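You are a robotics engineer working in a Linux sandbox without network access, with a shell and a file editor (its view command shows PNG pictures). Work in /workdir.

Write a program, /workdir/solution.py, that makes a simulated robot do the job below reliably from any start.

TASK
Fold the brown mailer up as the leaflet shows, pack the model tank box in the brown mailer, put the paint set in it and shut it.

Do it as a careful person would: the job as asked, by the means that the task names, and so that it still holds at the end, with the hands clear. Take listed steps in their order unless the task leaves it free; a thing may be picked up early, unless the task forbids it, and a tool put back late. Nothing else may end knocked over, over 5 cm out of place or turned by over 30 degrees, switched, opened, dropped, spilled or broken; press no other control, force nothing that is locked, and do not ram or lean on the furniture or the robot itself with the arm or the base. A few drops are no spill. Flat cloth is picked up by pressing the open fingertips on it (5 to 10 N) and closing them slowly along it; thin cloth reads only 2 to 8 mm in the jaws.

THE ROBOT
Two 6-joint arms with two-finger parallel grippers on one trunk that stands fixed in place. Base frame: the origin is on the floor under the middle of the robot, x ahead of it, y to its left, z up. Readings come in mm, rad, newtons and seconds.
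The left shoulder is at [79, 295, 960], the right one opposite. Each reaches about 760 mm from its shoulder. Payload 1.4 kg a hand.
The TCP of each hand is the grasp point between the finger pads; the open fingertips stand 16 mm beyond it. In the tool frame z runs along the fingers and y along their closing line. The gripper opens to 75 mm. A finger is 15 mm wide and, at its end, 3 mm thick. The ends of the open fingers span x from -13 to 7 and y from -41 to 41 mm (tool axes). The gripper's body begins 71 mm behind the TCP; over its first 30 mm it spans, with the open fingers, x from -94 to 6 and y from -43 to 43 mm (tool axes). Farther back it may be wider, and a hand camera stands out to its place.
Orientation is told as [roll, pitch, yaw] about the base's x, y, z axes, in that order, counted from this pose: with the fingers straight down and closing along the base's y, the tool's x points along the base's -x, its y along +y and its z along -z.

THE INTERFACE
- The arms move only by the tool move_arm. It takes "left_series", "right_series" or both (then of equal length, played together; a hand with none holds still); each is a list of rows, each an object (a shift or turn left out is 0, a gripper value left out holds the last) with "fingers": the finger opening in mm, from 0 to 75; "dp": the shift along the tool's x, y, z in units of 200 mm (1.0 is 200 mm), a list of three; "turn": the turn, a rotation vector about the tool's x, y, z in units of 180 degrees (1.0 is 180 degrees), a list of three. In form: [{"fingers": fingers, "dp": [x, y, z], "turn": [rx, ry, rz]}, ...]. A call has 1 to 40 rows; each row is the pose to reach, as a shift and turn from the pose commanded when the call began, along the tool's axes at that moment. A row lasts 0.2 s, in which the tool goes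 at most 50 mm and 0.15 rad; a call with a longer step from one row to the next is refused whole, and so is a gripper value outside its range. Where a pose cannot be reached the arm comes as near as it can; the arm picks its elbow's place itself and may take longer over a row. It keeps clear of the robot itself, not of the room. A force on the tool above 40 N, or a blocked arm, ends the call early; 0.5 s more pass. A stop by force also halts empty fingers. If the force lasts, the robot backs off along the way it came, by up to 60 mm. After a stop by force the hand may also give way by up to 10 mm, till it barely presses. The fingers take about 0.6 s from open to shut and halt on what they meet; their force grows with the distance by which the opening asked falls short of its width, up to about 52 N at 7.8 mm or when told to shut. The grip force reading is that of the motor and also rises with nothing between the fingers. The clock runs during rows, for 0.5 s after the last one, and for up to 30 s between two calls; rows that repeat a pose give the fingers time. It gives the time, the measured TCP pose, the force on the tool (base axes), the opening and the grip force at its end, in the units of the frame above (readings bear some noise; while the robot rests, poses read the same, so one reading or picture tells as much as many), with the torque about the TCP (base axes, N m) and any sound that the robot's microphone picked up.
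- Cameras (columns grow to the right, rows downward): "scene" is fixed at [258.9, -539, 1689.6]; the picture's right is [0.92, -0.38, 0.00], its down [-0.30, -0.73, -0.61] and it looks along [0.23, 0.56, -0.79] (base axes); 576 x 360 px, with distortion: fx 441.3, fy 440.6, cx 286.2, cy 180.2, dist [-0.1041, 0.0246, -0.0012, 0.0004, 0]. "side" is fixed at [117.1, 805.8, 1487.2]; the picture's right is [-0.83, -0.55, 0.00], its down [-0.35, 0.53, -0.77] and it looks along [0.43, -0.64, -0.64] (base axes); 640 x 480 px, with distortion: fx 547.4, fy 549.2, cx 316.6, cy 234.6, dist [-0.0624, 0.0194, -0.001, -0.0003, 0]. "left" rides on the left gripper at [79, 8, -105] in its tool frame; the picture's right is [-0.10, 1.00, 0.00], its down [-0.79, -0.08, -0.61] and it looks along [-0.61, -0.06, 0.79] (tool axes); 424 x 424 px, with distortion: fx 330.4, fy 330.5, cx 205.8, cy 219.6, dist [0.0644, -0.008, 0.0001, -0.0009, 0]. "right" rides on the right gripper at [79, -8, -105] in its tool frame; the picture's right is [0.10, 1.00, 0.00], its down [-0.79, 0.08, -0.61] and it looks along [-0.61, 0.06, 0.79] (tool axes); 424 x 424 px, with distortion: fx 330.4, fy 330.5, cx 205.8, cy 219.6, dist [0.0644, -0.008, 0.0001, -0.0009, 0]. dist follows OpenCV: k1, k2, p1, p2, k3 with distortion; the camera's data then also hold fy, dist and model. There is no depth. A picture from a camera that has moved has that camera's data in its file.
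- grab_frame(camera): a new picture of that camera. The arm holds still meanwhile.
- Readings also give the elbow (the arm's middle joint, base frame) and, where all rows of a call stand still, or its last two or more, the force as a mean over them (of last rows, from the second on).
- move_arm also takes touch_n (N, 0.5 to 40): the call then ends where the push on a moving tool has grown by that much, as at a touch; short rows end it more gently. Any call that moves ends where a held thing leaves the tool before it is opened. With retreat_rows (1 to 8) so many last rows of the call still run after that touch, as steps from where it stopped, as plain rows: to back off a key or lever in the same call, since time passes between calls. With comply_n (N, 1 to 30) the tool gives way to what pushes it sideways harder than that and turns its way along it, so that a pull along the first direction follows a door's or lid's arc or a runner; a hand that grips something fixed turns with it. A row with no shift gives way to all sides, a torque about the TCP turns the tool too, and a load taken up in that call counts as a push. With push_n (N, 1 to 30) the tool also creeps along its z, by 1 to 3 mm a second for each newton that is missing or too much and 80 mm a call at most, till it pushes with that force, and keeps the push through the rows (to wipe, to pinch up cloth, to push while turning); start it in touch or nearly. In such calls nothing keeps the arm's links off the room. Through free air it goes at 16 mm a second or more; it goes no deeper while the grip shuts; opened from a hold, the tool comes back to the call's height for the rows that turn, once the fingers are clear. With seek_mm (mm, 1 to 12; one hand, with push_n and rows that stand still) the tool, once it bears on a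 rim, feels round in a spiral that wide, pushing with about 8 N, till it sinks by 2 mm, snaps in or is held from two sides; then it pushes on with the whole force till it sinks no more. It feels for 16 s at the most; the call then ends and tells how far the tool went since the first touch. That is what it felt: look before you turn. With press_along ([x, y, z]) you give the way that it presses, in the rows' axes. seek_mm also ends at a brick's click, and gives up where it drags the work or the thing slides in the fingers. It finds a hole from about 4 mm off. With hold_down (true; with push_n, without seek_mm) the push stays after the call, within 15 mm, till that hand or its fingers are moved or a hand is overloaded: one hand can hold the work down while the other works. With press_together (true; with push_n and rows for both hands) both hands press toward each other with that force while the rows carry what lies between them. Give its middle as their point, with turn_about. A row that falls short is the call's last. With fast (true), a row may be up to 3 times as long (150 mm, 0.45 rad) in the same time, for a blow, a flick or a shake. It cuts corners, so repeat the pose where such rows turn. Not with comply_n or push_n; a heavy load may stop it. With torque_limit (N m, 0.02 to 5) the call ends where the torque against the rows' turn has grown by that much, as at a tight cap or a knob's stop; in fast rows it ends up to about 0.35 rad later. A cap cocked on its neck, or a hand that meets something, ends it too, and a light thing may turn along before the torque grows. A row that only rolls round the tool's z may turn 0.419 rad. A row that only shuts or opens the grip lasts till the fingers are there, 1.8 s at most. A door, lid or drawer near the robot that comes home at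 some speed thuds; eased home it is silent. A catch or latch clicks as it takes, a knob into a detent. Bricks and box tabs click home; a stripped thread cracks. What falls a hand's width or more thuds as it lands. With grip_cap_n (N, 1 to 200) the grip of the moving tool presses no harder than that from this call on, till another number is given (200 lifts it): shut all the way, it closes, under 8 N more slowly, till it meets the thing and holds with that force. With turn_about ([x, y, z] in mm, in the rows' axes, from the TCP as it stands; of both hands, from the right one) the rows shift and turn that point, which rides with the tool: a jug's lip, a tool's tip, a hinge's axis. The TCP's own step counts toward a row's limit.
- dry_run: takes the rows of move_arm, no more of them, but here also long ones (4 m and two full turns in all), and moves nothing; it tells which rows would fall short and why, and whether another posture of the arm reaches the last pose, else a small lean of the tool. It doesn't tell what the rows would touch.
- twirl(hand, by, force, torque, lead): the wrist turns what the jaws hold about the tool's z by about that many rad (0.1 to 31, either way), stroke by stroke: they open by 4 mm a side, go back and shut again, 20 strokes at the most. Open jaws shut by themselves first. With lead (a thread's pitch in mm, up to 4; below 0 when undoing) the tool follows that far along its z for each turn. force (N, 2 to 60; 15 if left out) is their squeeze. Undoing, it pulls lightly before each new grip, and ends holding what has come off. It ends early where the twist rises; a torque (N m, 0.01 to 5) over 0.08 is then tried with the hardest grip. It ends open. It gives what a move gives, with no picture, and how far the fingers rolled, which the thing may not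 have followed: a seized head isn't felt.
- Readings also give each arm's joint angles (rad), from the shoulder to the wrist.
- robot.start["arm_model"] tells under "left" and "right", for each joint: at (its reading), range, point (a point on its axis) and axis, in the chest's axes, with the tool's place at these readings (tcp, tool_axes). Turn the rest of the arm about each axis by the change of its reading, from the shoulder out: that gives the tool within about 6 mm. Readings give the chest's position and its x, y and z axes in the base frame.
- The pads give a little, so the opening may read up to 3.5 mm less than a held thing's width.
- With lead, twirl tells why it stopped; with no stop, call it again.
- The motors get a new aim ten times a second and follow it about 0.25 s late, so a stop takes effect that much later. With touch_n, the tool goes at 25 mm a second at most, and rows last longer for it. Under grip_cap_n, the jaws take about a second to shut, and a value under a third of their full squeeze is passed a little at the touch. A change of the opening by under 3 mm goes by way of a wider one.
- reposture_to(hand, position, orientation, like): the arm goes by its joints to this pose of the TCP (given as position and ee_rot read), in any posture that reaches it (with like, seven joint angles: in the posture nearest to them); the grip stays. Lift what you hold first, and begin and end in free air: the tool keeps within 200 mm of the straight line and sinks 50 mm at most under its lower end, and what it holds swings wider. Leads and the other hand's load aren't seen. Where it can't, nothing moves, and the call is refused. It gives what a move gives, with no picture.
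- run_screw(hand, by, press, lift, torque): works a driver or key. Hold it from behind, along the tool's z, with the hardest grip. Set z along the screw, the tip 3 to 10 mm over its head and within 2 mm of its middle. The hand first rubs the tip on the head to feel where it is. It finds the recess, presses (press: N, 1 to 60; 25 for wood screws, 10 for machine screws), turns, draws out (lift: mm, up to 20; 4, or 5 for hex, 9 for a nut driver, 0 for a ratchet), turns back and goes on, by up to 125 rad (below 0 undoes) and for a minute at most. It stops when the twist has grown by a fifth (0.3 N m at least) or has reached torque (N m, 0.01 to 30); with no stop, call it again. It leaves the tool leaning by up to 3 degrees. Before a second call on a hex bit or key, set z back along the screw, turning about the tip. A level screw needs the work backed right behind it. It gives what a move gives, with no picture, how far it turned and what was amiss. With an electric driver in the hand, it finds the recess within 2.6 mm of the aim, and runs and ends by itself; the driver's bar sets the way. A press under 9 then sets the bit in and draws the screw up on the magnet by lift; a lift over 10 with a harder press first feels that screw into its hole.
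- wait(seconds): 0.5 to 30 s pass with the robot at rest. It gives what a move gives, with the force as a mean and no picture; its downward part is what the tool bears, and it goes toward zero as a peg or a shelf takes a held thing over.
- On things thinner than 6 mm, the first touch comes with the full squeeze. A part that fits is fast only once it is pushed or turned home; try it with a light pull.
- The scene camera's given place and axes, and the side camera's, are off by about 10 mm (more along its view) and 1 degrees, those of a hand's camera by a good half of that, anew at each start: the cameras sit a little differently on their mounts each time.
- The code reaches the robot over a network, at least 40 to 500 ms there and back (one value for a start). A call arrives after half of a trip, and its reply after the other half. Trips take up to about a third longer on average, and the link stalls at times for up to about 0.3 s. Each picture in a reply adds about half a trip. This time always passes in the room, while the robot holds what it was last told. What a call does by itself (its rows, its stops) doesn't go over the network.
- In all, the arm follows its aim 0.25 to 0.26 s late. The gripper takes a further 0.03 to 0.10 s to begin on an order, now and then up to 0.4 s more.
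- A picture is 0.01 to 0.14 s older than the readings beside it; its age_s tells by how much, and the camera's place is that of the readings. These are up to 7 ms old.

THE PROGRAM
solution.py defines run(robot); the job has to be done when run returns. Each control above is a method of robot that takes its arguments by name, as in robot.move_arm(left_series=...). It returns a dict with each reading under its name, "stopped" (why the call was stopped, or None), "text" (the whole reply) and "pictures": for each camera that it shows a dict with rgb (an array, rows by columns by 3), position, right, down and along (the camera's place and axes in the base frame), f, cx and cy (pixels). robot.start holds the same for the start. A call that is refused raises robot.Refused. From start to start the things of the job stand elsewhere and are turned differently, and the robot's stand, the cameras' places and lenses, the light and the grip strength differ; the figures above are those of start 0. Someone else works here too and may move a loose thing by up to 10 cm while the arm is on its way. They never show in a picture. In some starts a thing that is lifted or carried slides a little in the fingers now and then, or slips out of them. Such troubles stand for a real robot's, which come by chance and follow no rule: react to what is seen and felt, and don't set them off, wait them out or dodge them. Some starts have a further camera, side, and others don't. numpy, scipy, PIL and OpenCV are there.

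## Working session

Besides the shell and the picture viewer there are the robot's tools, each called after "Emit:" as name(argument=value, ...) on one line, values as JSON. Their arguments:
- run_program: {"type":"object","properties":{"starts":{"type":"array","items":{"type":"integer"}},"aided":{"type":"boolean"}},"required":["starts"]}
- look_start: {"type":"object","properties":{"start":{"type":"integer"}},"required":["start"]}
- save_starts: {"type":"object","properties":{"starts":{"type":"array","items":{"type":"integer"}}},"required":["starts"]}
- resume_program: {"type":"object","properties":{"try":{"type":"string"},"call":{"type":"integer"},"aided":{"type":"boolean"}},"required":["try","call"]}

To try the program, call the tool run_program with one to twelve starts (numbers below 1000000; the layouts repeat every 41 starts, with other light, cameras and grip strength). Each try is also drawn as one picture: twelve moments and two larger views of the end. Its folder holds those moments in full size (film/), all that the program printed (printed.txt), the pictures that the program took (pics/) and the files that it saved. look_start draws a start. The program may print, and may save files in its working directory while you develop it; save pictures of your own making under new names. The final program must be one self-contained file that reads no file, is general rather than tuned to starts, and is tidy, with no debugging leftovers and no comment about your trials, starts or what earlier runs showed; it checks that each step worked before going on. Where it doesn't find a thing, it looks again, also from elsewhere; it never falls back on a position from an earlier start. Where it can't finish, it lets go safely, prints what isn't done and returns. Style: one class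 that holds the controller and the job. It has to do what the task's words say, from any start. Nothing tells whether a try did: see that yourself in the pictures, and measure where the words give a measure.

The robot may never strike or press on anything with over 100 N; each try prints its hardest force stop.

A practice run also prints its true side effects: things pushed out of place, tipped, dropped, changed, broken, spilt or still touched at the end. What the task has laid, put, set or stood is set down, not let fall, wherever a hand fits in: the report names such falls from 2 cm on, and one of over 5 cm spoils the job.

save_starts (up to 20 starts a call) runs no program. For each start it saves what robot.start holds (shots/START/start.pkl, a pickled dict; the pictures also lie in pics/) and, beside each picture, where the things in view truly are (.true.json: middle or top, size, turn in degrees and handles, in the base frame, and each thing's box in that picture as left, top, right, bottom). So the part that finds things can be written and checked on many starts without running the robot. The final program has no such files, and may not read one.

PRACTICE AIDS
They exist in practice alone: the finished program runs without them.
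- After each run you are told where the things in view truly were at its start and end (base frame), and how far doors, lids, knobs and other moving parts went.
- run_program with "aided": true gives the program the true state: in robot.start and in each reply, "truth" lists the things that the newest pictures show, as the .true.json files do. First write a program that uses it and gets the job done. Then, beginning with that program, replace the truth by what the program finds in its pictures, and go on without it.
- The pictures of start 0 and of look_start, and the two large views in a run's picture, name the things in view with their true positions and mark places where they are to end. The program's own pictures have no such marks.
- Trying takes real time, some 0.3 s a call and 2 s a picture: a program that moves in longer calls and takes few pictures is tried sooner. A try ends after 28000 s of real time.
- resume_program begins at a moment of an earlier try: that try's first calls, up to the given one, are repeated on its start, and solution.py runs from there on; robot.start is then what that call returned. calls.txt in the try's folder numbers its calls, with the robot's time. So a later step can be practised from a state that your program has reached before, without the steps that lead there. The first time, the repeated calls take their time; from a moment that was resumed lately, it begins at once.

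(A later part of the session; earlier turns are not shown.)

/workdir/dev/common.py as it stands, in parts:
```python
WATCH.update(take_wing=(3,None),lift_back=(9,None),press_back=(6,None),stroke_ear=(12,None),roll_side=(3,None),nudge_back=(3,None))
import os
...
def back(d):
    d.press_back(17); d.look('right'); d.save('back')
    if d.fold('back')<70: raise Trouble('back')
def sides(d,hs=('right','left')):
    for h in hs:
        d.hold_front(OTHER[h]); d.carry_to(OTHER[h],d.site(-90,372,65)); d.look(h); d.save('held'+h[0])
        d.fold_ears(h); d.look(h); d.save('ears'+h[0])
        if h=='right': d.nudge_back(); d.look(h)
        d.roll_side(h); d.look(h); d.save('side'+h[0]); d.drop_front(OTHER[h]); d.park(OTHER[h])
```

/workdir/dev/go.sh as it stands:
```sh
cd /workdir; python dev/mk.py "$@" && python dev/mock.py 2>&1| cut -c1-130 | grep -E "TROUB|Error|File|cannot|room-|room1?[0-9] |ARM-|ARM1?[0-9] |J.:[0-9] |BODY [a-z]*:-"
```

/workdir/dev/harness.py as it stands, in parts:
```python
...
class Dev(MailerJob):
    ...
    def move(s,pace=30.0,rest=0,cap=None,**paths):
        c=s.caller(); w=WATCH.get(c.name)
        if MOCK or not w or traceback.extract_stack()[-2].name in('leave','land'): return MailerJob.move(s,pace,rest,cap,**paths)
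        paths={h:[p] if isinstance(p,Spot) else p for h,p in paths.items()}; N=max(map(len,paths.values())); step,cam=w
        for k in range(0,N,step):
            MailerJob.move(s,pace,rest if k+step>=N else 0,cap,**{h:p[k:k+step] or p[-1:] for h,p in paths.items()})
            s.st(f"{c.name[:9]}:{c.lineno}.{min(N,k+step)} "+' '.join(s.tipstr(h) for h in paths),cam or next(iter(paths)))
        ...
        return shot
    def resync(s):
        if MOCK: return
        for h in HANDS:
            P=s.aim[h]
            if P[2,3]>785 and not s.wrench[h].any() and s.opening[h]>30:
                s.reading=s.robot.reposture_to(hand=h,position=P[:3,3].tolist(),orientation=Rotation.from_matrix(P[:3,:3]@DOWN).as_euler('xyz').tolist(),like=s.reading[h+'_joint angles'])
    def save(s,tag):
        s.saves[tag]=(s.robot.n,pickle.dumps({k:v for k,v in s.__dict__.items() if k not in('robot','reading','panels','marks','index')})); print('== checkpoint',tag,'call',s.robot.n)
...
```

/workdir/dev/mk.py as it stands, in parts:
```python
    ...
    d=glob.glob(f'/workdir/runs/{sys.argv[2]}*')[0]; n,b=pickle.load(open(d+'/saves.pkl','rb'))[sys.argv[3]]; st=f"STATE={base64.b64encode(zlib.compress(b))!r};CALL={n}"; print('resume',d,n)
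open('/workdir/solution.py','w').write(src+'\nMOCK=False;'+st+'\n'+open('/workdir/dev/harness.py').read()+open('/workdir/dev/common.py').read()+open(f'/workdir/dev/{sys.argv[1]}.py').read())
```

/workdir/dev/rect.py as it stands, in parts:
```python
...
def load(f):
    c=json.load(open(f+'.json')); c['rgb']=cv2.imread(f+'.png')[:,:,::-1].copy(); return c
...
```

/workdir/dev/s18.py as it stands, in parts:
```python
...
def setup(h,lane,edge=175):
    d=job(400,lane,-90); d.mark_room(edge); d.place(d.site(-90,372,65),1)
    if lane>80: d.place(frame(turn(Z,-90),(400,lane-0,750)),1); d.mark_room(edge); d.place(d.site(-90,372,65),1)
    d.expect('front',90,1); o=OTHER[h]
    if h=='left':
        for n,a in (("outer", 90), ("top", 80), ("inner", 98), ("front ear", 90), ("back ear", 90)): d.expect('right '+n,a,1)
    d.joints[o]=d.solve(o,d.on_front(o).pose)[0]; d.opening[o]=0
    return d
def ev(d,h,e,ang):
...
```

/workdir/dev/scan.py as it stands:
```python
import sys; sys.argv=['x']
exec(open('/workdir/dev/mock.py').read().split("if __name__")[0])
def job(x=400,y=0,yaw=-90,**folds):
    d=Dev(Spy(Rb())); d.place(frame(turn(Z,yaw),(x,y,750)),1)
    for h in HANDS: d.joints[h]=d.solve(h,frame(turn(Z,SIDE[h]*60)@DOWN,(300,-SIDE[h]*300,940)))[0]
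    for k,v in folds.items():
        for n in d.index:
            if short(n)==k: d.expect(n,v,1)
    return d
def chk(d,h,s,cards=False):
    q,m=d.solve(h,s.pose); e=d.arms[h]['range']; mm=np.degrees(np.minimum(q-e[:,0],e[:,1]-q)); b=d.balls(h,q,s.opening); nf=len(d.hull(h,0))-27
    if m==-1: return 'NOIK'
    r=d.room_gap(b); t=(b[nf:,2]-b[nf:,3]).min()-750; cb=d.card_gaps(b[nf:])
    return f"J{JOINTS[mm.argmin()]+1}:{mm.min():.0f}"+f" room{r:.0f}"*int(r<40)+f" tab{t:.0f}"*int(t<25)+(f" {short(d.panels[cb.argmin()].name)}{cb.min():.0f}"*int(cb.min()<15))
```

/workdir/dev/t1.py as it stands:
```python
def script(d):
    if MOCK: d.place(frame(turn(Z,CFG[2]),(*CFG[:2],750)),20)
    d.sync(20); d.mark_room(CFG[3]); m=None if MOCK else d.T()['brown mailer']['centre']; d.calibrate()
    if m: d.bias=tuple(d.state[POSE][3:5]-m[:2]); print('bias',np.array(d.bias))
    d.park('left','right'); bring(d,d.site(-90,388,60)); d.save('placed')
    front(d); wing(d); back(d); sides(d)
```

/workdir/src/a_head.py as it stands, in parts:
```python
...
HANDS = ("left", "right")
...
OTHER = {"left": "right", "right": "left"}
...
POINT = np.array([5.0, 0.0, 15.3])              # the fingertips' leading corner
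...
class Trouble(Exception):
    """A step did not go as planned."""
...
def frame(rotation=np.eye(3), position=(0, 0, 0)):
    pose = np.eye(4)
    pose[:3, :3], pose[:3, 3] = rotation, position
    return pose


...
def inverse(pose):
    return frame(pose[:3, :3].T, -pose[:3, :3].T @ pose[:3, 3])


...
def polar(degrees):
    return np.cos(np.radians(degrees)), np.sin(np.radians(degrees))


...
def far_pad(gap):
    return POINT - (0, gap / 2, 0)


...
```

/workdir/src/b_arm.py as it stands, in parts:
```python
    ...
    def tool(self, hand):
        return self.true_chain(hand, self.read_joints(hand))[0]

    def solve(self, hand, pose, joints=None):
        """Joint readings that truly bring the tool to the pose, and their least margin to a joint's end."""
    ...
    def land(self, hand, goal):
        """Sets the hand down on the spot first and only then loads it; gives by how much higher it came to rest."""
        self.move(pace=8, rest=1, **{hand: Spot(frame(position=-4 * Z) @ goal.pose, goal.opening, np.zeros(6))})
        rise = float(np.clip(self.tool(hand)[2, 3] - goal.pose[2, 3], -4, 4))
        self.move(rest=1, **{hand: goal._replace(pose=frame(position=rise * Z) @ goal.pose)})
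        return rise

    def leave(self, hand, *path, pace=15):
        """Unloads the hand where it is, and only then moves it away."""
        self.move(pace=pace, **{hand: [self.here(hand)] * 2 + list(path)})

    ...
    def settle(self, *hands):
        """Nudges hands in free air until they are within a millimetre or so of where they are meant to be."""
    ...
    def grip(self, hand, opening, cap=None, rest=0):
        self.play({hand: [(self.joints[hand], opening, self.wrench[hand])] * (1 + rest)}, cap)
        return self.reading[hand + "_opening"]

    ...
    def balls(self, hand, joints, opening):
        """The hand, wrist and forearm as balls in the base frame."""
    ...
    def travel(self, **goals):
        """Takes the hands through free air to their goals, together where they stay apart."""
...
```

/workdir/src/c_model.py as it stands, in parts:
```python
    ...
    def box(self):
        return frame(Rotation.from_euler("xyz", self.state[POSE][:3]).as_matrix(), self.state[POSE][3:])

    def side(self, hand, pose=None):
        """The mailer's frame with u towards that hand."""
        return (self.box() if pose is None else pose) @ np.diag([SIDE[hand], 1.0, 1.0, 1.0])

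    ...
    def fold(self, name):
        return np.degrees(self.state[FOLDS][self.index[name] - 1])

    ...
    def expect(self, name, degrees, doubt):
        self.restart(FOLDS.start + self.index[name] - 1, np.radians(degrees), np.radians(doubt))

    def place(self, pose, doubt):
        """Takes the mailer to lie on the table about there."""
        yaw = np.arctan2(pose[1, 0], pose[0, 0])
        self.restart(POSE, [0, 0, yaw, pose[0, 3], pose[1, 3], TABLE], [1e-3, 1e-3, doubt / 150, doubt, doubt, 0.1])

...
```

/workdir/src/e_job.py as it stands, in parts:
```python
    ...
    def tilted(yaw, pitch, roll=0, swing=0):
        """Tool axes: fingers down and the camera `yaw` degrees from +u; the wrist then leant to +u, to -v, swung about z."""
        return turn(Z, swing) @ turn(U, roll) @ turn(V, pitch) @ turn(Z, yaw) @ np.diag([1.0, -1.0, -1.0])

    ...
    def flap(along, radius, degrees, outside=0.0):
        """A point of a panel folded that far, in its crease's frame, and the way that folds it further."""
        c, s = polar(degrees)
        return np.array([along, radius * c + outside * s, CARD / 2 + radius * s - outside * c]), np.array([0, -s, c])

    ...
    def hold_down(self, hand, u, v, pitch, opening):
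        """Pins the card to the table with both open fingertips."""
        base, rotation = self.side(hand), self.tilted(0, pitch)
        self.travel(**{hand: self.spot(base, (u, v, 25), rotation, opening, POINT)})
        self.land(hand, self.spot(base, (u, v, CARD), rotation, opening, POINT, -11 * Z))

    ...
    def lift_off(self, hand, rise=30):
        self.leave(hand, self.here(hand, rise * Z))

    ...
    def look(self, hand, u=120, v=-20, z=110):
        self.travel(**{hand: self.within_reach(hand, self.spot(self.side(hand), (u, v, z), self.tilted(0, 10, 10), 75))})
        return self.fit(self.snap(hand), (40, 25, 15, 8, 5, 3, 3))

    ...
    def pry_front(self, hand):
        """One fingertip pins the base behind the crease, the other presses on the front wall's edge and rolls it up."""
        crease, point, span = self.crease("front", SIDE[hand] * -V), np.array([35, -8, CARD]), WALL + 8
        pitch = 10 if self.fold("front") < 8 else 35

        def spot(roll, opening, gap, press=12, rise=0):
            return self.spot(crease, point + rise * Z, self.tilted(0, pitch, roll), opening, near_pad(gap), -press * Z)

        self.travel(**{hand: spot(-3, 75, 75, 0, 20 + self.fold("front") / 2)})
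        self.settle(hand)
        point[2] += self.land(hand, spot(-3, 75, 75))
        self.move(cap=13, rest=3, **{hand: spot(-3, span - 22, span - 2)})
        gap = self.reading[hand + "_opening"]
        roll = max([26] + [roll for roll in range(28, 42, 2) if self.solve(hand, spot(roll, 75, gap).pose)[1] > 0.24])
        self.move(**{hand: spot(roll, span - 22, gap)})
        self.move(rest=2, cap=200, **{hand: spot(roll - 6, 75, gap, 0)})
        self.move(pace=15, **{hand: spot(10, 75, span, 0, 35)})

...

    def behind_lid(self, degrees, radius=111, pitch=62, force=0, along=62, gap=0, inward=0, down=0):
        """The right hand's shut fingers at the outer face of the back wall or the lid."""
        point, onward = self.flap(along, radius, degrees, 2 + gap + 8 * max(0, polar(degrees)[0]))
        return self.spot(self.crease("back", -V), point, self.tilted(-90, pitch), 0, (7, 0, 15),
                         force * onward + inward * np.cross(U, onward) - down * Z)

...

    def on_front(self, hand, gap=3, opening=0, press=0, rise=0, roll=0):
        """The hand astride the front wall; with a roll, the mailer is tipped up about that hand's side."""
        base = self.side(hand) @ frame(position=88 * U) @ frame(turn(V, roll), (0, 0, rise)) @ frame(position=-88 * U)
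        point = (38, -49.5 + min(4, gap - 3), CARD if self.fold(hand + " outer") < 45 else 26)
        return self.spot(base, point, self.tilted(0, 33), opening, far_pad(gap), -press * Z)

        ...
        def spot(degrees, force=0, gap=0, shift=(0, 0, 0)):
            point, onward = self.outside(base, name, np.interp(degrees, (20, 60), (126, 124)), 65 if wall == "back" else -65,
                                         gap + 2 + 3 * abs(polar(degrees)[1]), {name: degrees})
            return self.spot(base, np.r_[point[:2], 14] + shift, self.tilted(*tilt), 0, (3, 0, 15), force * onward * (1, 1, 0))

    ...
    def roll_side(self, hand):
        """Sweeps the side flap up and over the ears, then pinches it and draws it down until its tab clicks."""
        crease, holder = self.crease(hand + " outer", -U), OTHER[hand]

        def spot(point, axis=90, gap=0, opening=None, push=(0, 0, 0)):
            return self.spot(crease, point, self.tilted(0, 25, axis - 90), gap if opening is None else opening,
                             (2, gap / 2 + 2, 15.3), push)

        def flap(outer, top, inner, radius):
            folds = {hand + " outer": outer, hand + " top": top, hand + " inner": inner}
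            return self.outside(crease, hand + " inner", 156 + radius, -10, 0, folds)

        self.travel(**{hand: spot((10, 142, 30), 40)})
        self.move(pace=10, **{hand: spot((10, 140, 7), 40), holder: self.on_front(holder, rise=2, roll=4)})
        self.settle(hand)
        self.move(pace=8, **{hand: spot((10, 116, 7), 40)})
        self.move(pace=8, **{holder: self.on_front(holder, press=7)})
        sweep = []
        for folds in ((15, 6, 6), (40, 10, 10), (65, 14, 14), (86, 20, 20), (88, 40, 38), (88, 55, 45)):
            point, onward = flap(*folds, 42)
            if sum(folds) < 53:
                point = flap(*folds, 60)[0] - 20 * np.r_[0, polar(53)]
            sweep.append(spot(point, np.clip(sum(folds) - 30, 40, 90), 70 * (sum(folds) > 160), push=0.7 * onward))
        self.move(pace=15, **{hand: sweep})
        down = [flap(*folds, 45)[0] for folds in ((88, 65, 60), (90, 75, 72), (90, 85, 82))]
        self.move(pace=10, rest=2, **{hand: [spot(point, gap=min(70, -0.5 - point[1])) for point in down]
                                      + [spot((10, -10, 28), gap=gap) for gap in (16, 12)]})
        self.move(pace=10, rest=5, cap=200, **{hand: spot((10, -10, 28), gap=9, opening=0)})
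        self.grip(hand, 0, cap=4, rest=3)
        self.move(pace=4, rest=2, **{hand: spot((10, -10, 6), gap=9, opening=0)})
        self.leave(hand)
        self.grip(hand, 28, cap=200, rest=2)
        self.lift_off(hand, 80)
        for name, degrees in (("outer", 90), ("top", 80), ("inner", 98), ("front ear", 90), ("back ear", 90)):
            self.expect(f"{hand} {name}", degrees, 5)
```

```bash
cd /workdir; python - <<'E'
import pickle,glob
R=pickle.load(open(glob.glob('/workdir/runs/052*')[0]+'/read.pkl','rb'))
for n,k,r in R:
    if n==284: print({a:b for a,b in r.items() if a!='text'}.keys()); print(r['text'][:300]); print(r.get('heard'),r.get('sound'))
E
python - <<'E'
p='/workdir/src/e_job.py'; s=open(p).read()
def rep(a,b):
    global s
    assert s.count(a)==1,(s.count(a),a); s=s.replace(a,b)
a=s.index('    def behind_lid'); b=s.index('    def on_front')
s=s[:a]+'''    def behind_lid(self, degrees, radius=111, pitch=62, force=0, inward=0, along=62, gap=0):
        """The right hand's shut fingers at the outer face of the back wall or the lid, pushing it on and towards its crease."""
        point, onward = self.flap(along, radius, degrees, 2 + gap + 12 * max(0, polar(degrees)[0]))
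        return self.spot(self.crease("back", -V), point, self.tilted(-90, pitch), 0, (7, 0, 15),
                         force * onward + inward * np.cross(U, onward))

    def press_back(self, force):
        """Pushes the back wall over and presses it far down, so that it springs back to nearly upright."""
        start = self.fold("back")
        self.hold_down("left", 165, 0, 41, 75)
        beside = self.behind_lid(start, 128, 72, along=155, gap=14)
        self.travel(right=beside._replace(pose=frame(position=30 * Z) @ beside.pose))
        self.move(pace=15, right=[beside, self.behind_lid(start, 128, 72, along=70, gap=14)])
        self.move(pace=12, right=[self.behind_lid(*row) for row in np.linspace((start, 128, 72, 0, 0, 70), (100, 114, 64, 2.3, 1.5, 64), 6)])
        down = [(116, 110, 58, 2.6, 1.5), (130, 100, 50, 3, 1.5), (138, 80, 42, 3.8, 2.5), (144, 60, 35, 7, 3.5), (150, 52, 35, 13, 4.5)]
        self.move(pace=10, right=[self.behind_lid(*row) for row in down])
        for extra in (-3, 0):
            self.move(pace=10, rest=1, right=self.behind_lid(154, 52, 35, force + extra, 0.34 * (force + extra)))
        up = [(146, 52, 35, 6, 2), (138, 55, 38, 2.5, 1), (125, 58, 45, 1.5), (110, 66, 54, 0.8), (95, 72, 62), (80, 75, 62),
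              (80, 85, 62, 0, 0, 150, 10)]
        self.move(pace=12, right=[self.behind_lid(*row) for row in up])
        self.lift_off("left")
        self.expect("back", 86, 6)
        for hand in HANDS:
            self.expect(f"{hand} back ear", -20, 10)

    def nudge_back(self):
        """Brings the back wall as far forward as its crease will keep it."""
        start = self.fold("back")
        self.travel(right=self.behind_lid(start, along=150, gap=16))
        self.move(pace=15, right=[self.behind_lid(start, gap=16)] + [self.behind_lid(b, force=0.5) for b in (85, 101)]
                  + [self.behind_lid(84, gap=10), self.behind_lid(84, along=150, gap=12)])
        self.expect("back", 86, 3)

'''+s[b:]
rep('''        self.settle(hand)
        self.move(rest=1, **{hand: self.on_front(hand, press=6)})
''','''        self.settle(hand)
        self.set_down(hand)

    def set_down(self, hand):
        """The hand that holds the front wall presses the mailer on the table."""
        self.move(pace=8, rest=1, **{hand: self.on_front(hand, rise=-4)})
        self.move(rest=1, **{hand: self.on_front(hand, press=6)})
''')
rep('''        self.move(pace=8, **{holder: self.on_front(holder, press=7)})
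        sweep = []
''','''        self.set_down(holder)
        self.place(self.tool(holder) @ held, 3)
        crease, sweep = self.crease(hand + " outer", -U), []
''')
rep('''        crease, holder = self.crease(hand + " outer", -U), OTHER[hand]
''','''        crease, holder = self.crease(hand + " outer", -U), OTHER[hand]
        held = inverse(self.tool(holder)) @ self.box()
''')
a=s.index('        down = [flap(*folds, 45)[0]'); b=s.index('        for name, degrees in (("outer", 90)')
s=s[:a]+'''        down = [flap(90, 90, inner, radius)[0] for inner, radius in ((30, 45), (45, 48), (57, 52), (65, 55))]
        self.move(pace=10, rest=1, **{hand: [spot(point, gap=min(70, 1 - point[1])) for point in down]})
        self.move(pace=4, rest=5, cap=200, **{hand: [spot((10, -22, 10), gap=23), spot((10, -10, 10), gap=9, opening=0)]})
        self.grip(hand, 0, cap=8, rest=2)
        self.move(pace=3, rest=2, **{hand: [spot((10, -10, 5), gap=9, opening=0, push=-force * Z) for force in (4, 8, 11)]})
        self.leave(hand)
        self.grip(hand, 28, cap=200, rest=2)
        self.lift_off(hand, 85)
'''+s[b:]
s=s.rstrip('\n')+'''

    def seat_side(self, hand):
        """Presses the rolled side's top strip level."""
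        base, rotation = self.side(hand), self.tilted(0, 8, 10)
        self.travel(**{hand: self.spot(base, (85, -3, 82), rotation, 30, POINT)})
        self.settle(hand)
        self.land(hand, self.spot(base, (85, -3, 64), rotation, 30, POINT, -14 * Z))
        self.lift_off(hand)
'''
open(p,'w').write(s)
p='/workdir/dev/common.py'; s=open(p).read()
rep("d.press_back(17)","d.press_back(19)")
rep("d.roll_side(h); d.look(h); d.save('side'+h[0]);","d.roll_side(h); d.look(h); d.save('side'+h[0]); d.need(d.fold(h+' outer')>80); d.seat_side(h); d.look(h);")
rep("press_back=(6,None)","press_back=(3,None)")
rep("roll_side=(3,None)","roll_side=(2,None)")
rep("take_wing=(3,None),","");rep(",stroke_ear=(12,None)","")
open(p,'w').write(s)
p='/workdir/dev/harness.py'; s=open(p).read()
rep("    def resync(s):","    def need(s,ok):\n        if not ok: raise Trouble('need')\n    def resync(s):")
open(p,'w').write(s)
E
sh dev/go.sh t1; python dev/mock.py | grep -E "press_back|seat|roll_side"; for c in "(359,-121,-83,175)" "(359,121,-83,175)" "(459,21,-83,340)"; do echo $c; CFG=$c sh dev/go.sh t1; done
```

```text
dict_keys(['stopped', 'clock', 'left_position', 'left_ee_rot', 'left_contact_force', 'left_torque', 'left_opening', 'left_grip_force', 'left_joint angles', 'left_elbow', 'right_position', 'right_ee_rot', 'right_contact_force', 'right_torque', 'right_opening', 'right_grip_force', 'right_joint angles', 'right_elbow', "right joints allow a turn about the tool's z of", 'chest position', 'chest axes', 'heard', 'stops so far'])
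stroke_ear:919 l n4 J6:48 room18   fing lbe:0 
roll_side:960 l n9 J4:59  ARM16  fing lfe:3 
land:216 l n4 J5:52  ARM10  fing lt:-2,lo:-0,li:1,lfe:1 
land:218 l n3 J5:55  ARM10  fing lt:-2,lo:-0,li:1,lfe:1 
leave:223 l n5 J5:49  ARM10  fing lt:-2,lo:-0,li:1,lfe:1 
press_back:847 r n16 J6:16    fing  
press_back:848 r n8 J6:16    fing  
press_back:849 r n16 J6:19    fing rw:-6,lid:-3 
press_back:851 r n14 J6:31    fing  
press_back:853 r n2 J4:52    fing  
press_back:853 r n2 J4:52    fing  
press_back:856 r n19 J6:26    fing rw:1 | BODY rw:13
roll_side:946 r n14 J6:36 room38   fing  
roll_side:947 r n3 J6:36 room38  bodytable24 fing  
roll_side:947 l n3 J4:50    fing front:-2,base:1,lfe:4 | BODY lfe:12
roll_side:949 r n3 J4:32   bodytable24 fing ri:-0 
roll_side:958 r n19 J4:30 room39 ARM33  fing  
roll_side:960 r n9 J4:52  ARM22  fing rfe:3 
roll_side:961 r n9 J4:50  ARM26  fing rfe:-4,rbe:0,base:5,ro:5 
roll_side:962 r n3 J4:50  ARM34  fing rfe:-2,rbe:1,base:5,ro:5 
roll_side:963 r n6 J4:49  ARM34  fing rfe:-2,base:0,ro:1,rbe:1 
roll_side:965 r n3 J4:49  ARM34  fing ro:0,base:0 
seat_side:973 r n3 J5:52  ARM23  fing  
roll_side:946 l n15 J4:33    fing  
roll_side:947 l n3 J4:33   bodytable24 fing  
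roll_side:947 r n3 J4:44    fing front:-2 
roll_side:949 l n3 J4:31   bodytable24 fing li:-0 
roll_side:958 l n19 J4:30  ARM29  fing  
roll_side:960 l n9 J4:59  ARM16  fing lfe:3 
roll_side:961 l n9 J4:57  ARM25  fing lfe:-4,lbe:0,base:5,lo:5 
roll_side:962 l n3 J4:57  ARM34  fing lfe:-2,lbe:1,base:5,lo:5 
roll_side:963 l n6 J4:57  ARM34  fing lfe:-2,base:0,lo:1,lbe:1 
roll_side:965 l n3 J4:57  ARM34  fing lo:0,base:0 
seat_side:973 l n3 J5:50  ARM20  fing  
(359,-121,-83,175)
swing_front:784 r n3 J4:20 room14   fing front:5 
swing_front:786 r n3 J4:21 room19   fing front:-0 
swing_front:787 r n10 J4:21 room19 ARM40  fing front:-3 
lift_back:829 r n17 J7:7    fing  
look:1027 r n16 J5:6    fing  
press_back:847 r n16 J5:6    fing  
nudge_back:865 r n15 J5:2    fing  
look:1027 r n15 J5:2    fing  
stroke_ear:918 l n22 J5:37 room17   fing  
stroke_ear:919 l n4 J6:54 room7   fing lbe:0 
stroke_ear:921 l n19 J4:47 room12   fing lbe:-4 
land:216 l n4 J5:44  ARM10  fing lt:-2,lo:-0,li:1,lfe:1 
land:218 l n3 J5:47  ARM10  fing lt:-2,lo:-0,li:1,lfe:1 
leave:223 l n6 J5:41  ARM10  fing lt:-2,lo:-0,li:1,lfe:1 
(359,121,-83,175)
swing_front:784 l n3 J4:21 room16   fing front:5 
hold_down:679 l n14 J7:6    fing  
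land:216 l n4 J4:51  ARM10  fing lt:-2,lo:-0,li:1,lfe:1 
land:218 l n3 J4:51  ARM10  fing lt:-2,lo:-0,li:1,lfe:1 
leave:223 l n6 J4:51  ARM10  fing lt:-2,lo:-0,li:1,lfe:1 
(459,21,-83,340)
calibrate:740 r n14 J5:9    fing  
land:216 l n4 J5:52  ARM10  fing lt:-2,lo:-0,li:1,lfe:1 
land:218 l n3 J5:55  ARM10  fing lt:-2,lo:-0,li:1,lfe:1 
leave:223 l n6 J5:49  ARM10  fing lt:-2,lo:-0,li:1,lfe:1 Traceback (most recent call last):
  File "<stdin>", line 4, in <module>
KeyError: 'text'
```

```bash
cd /workdir; cat > dev/s21.py <<'E'
exec(open('/workdir/dev/s18.py').read().split("def ev(")[0])
for h in HANDS:
  for lane in (-105,0,90):
    d=setup(h,lane); o=OTHER[h]; C=d.crease(h+' outer',-U)
    s=d.spot(C,(10,-47,42),d.tilted(0,25,0),48,(2,26,15.3)); q=d.solve(h,s.pose)[0]; a=d.balls(h,q,48)
    for p in (33,38,42):
        P=d.spot(d.side(o),(38,-49.5,3 if h=='right' else 26),d.tilted(0,p),0,far_pad(3)); b=d.balls(o,d.solve(o,P.pose)[0],0)
        G=np.linalg.norm(a[:,None,:3]-b[:,:3],axis=2)-a[:,3:]-b[:,3]; i,j=np.unravel_index(G.argmin(),G.shape)
        print(h,lane,p,G.min().round(),i-len(a),j-len(b),chk(d,o,P))
E
python dev/s21.py; python - <<'E'
import pickle,glob
R=pickle.load(open(glob.glob('/workdir/runs/052*')[0]+'/read.pkl','rb'))
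print([r.get('heard') for n,k,r in R])
E
```

```text
left -105 33 22.0 -8 -12 J4:38
left -105 38 41.0 -8 -12 J4:35
left -105 42 48.0 -23 -53 J4:34
left 0 33 16.0 -8 -12 J4:50
left 0 38 34.0 -8 -12 J4:47
left 0 42 48.0 -8 -12 J4:44
left 90 33 20.0 -8 -12 J6:65
left 90 38 38.0 -8 -12 J6:61
left 90 42 48.0 -23 -53 J6:58
right -105 33 29.0 -12 -8 J6:65 lfe11
right -105 38 40.0 -40 -46 J6:61 front14
right -105 42 47.0 -40 -46 J6:58 tab17 front11
right 0 33 23.0 -12 -8 J4:49 lfe11
right 0 38 40.0 -40 -46 J4:46 front14
right 0 42 47.0 -40 -46 J4:43 tab17 front11
right 90 33 28.0 -12 -8 J4:38 lfe11
right 90 38 40.0 -40 -46 J4:35 front14
right 90 42 47.0 -40 -46 J4:34 tab17 front11
[None, None, None, None, 'click', None, None, None, None, None, None, None, None, None, None]
```

```bash
cd /workdir && wc -l src/*.py dev/harness.py dev/common.py dev/t1.py && cat src/a_head.py
```

```text
  121 src/a_head.py
  278 src/b_arm.py
   84 src/c_model.py
  150 src/d_see.py
  343 src/e_job.py
    4 src/z_tail.py
   70 dev/harness.py
   30 dev/common.py
    6 dev/t1.py
 1086 total
"""Folds the mailer blank, packs the tank box and the paint set in it and shuts it.

Mailer frame: u to the right, v towards the lid, z up from the underside of the base (mm).
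Hand poses are written for the right hand in that frame and mirrored for the left one.
"""
import re
from collections import namedtuple

import cv2
import numpy as np
from scipy.ndimage import gaussian_filter, gaussian_filter1d, map_coordinates
from scipy.spatial.transform import Rotation

HANDS = ("left", "right")
SIDE = {"left": -1, "right": 1}
OTHER = {"left": "right", "right": "left"}
U, V, Z = np.eye(3)
TABLE = 750.0
CARD = 3.0
DOWN = np.diag([-1.0, 1.0, -1.0])               # the tool's axes at zero roll, pitch and yaw
JOINTS = [0, 1, 3, 4, 5, 6]
STIFFNESS = np.array([72.0, 68.0, 67.0, 11.5, 12.0, 10.0])      # N m / rad
SLACK = np.radians([0.18, 0.68, 0.40, 0.27, 0.34, 0.30])        # by which a joint trails its aim
FLEX = np.radians([0.0, 0.08, 0.15, 0.45, 0.0, 0.0])            # per N m, unseen by the readings
TIP = np.array([0.0, 0.0, 15.5])
POINT = np.array([5.0, 0.0, 15.3])              # the fingertips' leading corner
WALL = 60.3
WING = 29.0                                     # the most that the wing is bent while it serves as a handle

# Right half of the blank: name, parent, point on the crease, direction across it, outline.
# The outline runs anticlockwise from one end of the crease to the other.
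PANELS = [
    ("front", "base", (0, -51.5), (0, -1), [(-86.5, -51.5), (-86.5, -111.8), (86.5, -111.8), (86.5, -51.5)]),
    ("back", "base", (0, 51.5), (0, 1), [(86.5, 51.5), (86.5, 112.4), (-86.5, 112.4), (-86.5, 51.5)]),
    ("lid", "back", (0, 112.4), (0, 1), [(77.2, 112.4), (77.2, 212.1), (-77.2, 212.1), (-77.2, 112.4)]),
    ("tuck", "lid", (0, 212.1), (0, 1), [(73, 212.1), (73, 250), (70.5, 259), (64, 265.4), (55, 268), (-55, 268),
                                         (-64, 265.4), (-70.5, 259), (-73, 250), (-73, 212.1)]),
    ("front ear", "front", (85, -80), (1, 0), [(85, -110), (109, -108.5), (133, -94), (133, -58), (130, -55), (85, -54.5)]),
    ("back ear", "back", (85, 80), (1, 0), [(85, 54.5), (130, 55), (133, 58), (133, 94), (109, 108.5), (85, 110)]),
    ("outer", "base", (88.3, 0), (1, 0), [(88.3, -53), (149.4, -53), (149.4, 53), (88.3, 53)]),
    ("top", "outer", (149.4, 0), (1, 0), [(149.4, -49.2), (156.1, -49.2), (156.1, 49.2), (149.4, 49.2)]),
    ("inner", "top", (156.1, 0), (1, 0), [(156.1, -49), (216, -46), (216, 46), (156.1, 49)]),
    ("wing", "lid", (77.2, 160), (1, 0), [(77.2, 115), (90, 117.8), (100, 122.7), (110.3, 130.6), (120.3, 141.7),
                                          (130.2, 157), (130, 187.5), (77.2, 206.5)]),
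]
BASE = [(-88.3, -51.5), (88.3, -51.5), (88.3, 51.5), (-88.3, 51.5)]

# Layout of the estimated state: joint zeros, camera mounts, the mailer's pose, its folds, one picture's own error.
ZERO = {"left": slice(0, 6), "right": slice(6, 12)}
MOUNT = {"left": slice(12, 18), "right": slice(18, 24), "scene": slice(24, 30), "side": slice(30, 36)}
POSE, FOLDS, WOBBLE = slice(36, 42), slice(42, 58), slice(58, 64)

Spot = namedtuple("Spot", "pose opening wrench")
Panel = namedtuple("Panel", "name parent pivot axis outline normals limits")


class Trouble(Exception):
    """A step did not go as planned."""


def turn(axis, degrees):
    return cv2.Rodrigues(np.radians(degrees) * np.asarray(axis, float))[0]


def frame(rotation=np.eye(3), position=(0, 0, 0)):
    pose = np.eye(4)
    pose[:3, :3], pose[:3, 3] = rotation, position
    return pose


def screw(x):
    return frame(cv2.Rodrigues(np.array(x[:3], float))[0], x[3:6])


def rotvec(rotation):
    return Rotation.from_matrix(rotation).as_rotvec()


def carry(pose, points):
    return np.asarray(points, float) @ pose[:3, :3].T + pose[:3, 3]


def inverse(pose):
    return frame(pose[:3, :3].T, -pose[:3, :3].T @ pose[:3, 3])


def unit(vectors):
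    vectors = np.asarray(vectors, float)
    return vectors / (np.linalg.norm(vectors, axis=-1, keepdims=True) + 1e-12)


def polar(degrees):
    return np.cos(np.radians(degrees)), np.sin(np.radians(degrees))


def near_pad(gap):
    """The tip of the pad on the -v side of a hand whose camera is towards +u."""
    return POINT + (0, gap / 2, 0)


def far_pad(gap):
    return POINT - (0, gap / 2, 0)


class MailerJob:
    def __init__(self, robot):
        self.robot = robot
        self.reading = robot.start
        self.arms = {hand: self.arm_model(hand) for hand in HANDS}
        self.aim = {hand: self.read_pose(hand) for hand in HANDS}
        self.joints = {hand: self.read_joints(hand) for hand in HANDS}
        self.drift = {hand: np.zeros(6) for hand in HANDS}
        self.wrench = {hand: np.zeros(6) for hand in HANDS}
        self.opening = {hand: 75.0 for hand in HANDS}
        self.panels = self.cut_panels()
        self.index = {panel.name: k for k, panel in enumerate(self.panels)}
        self.marks = self.edge_marks()
        self.state = np.zeros(64)
        self.spread = np.diag(np.r_[[0.04] * 12, ([0.012] * 3 + [5, 5, 8]) * 2, ([0.02] * 3 + [10, 10, 15]) * 2,
                                    [1e-4] * 28] ** 2)
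        self.obstacles = []
```

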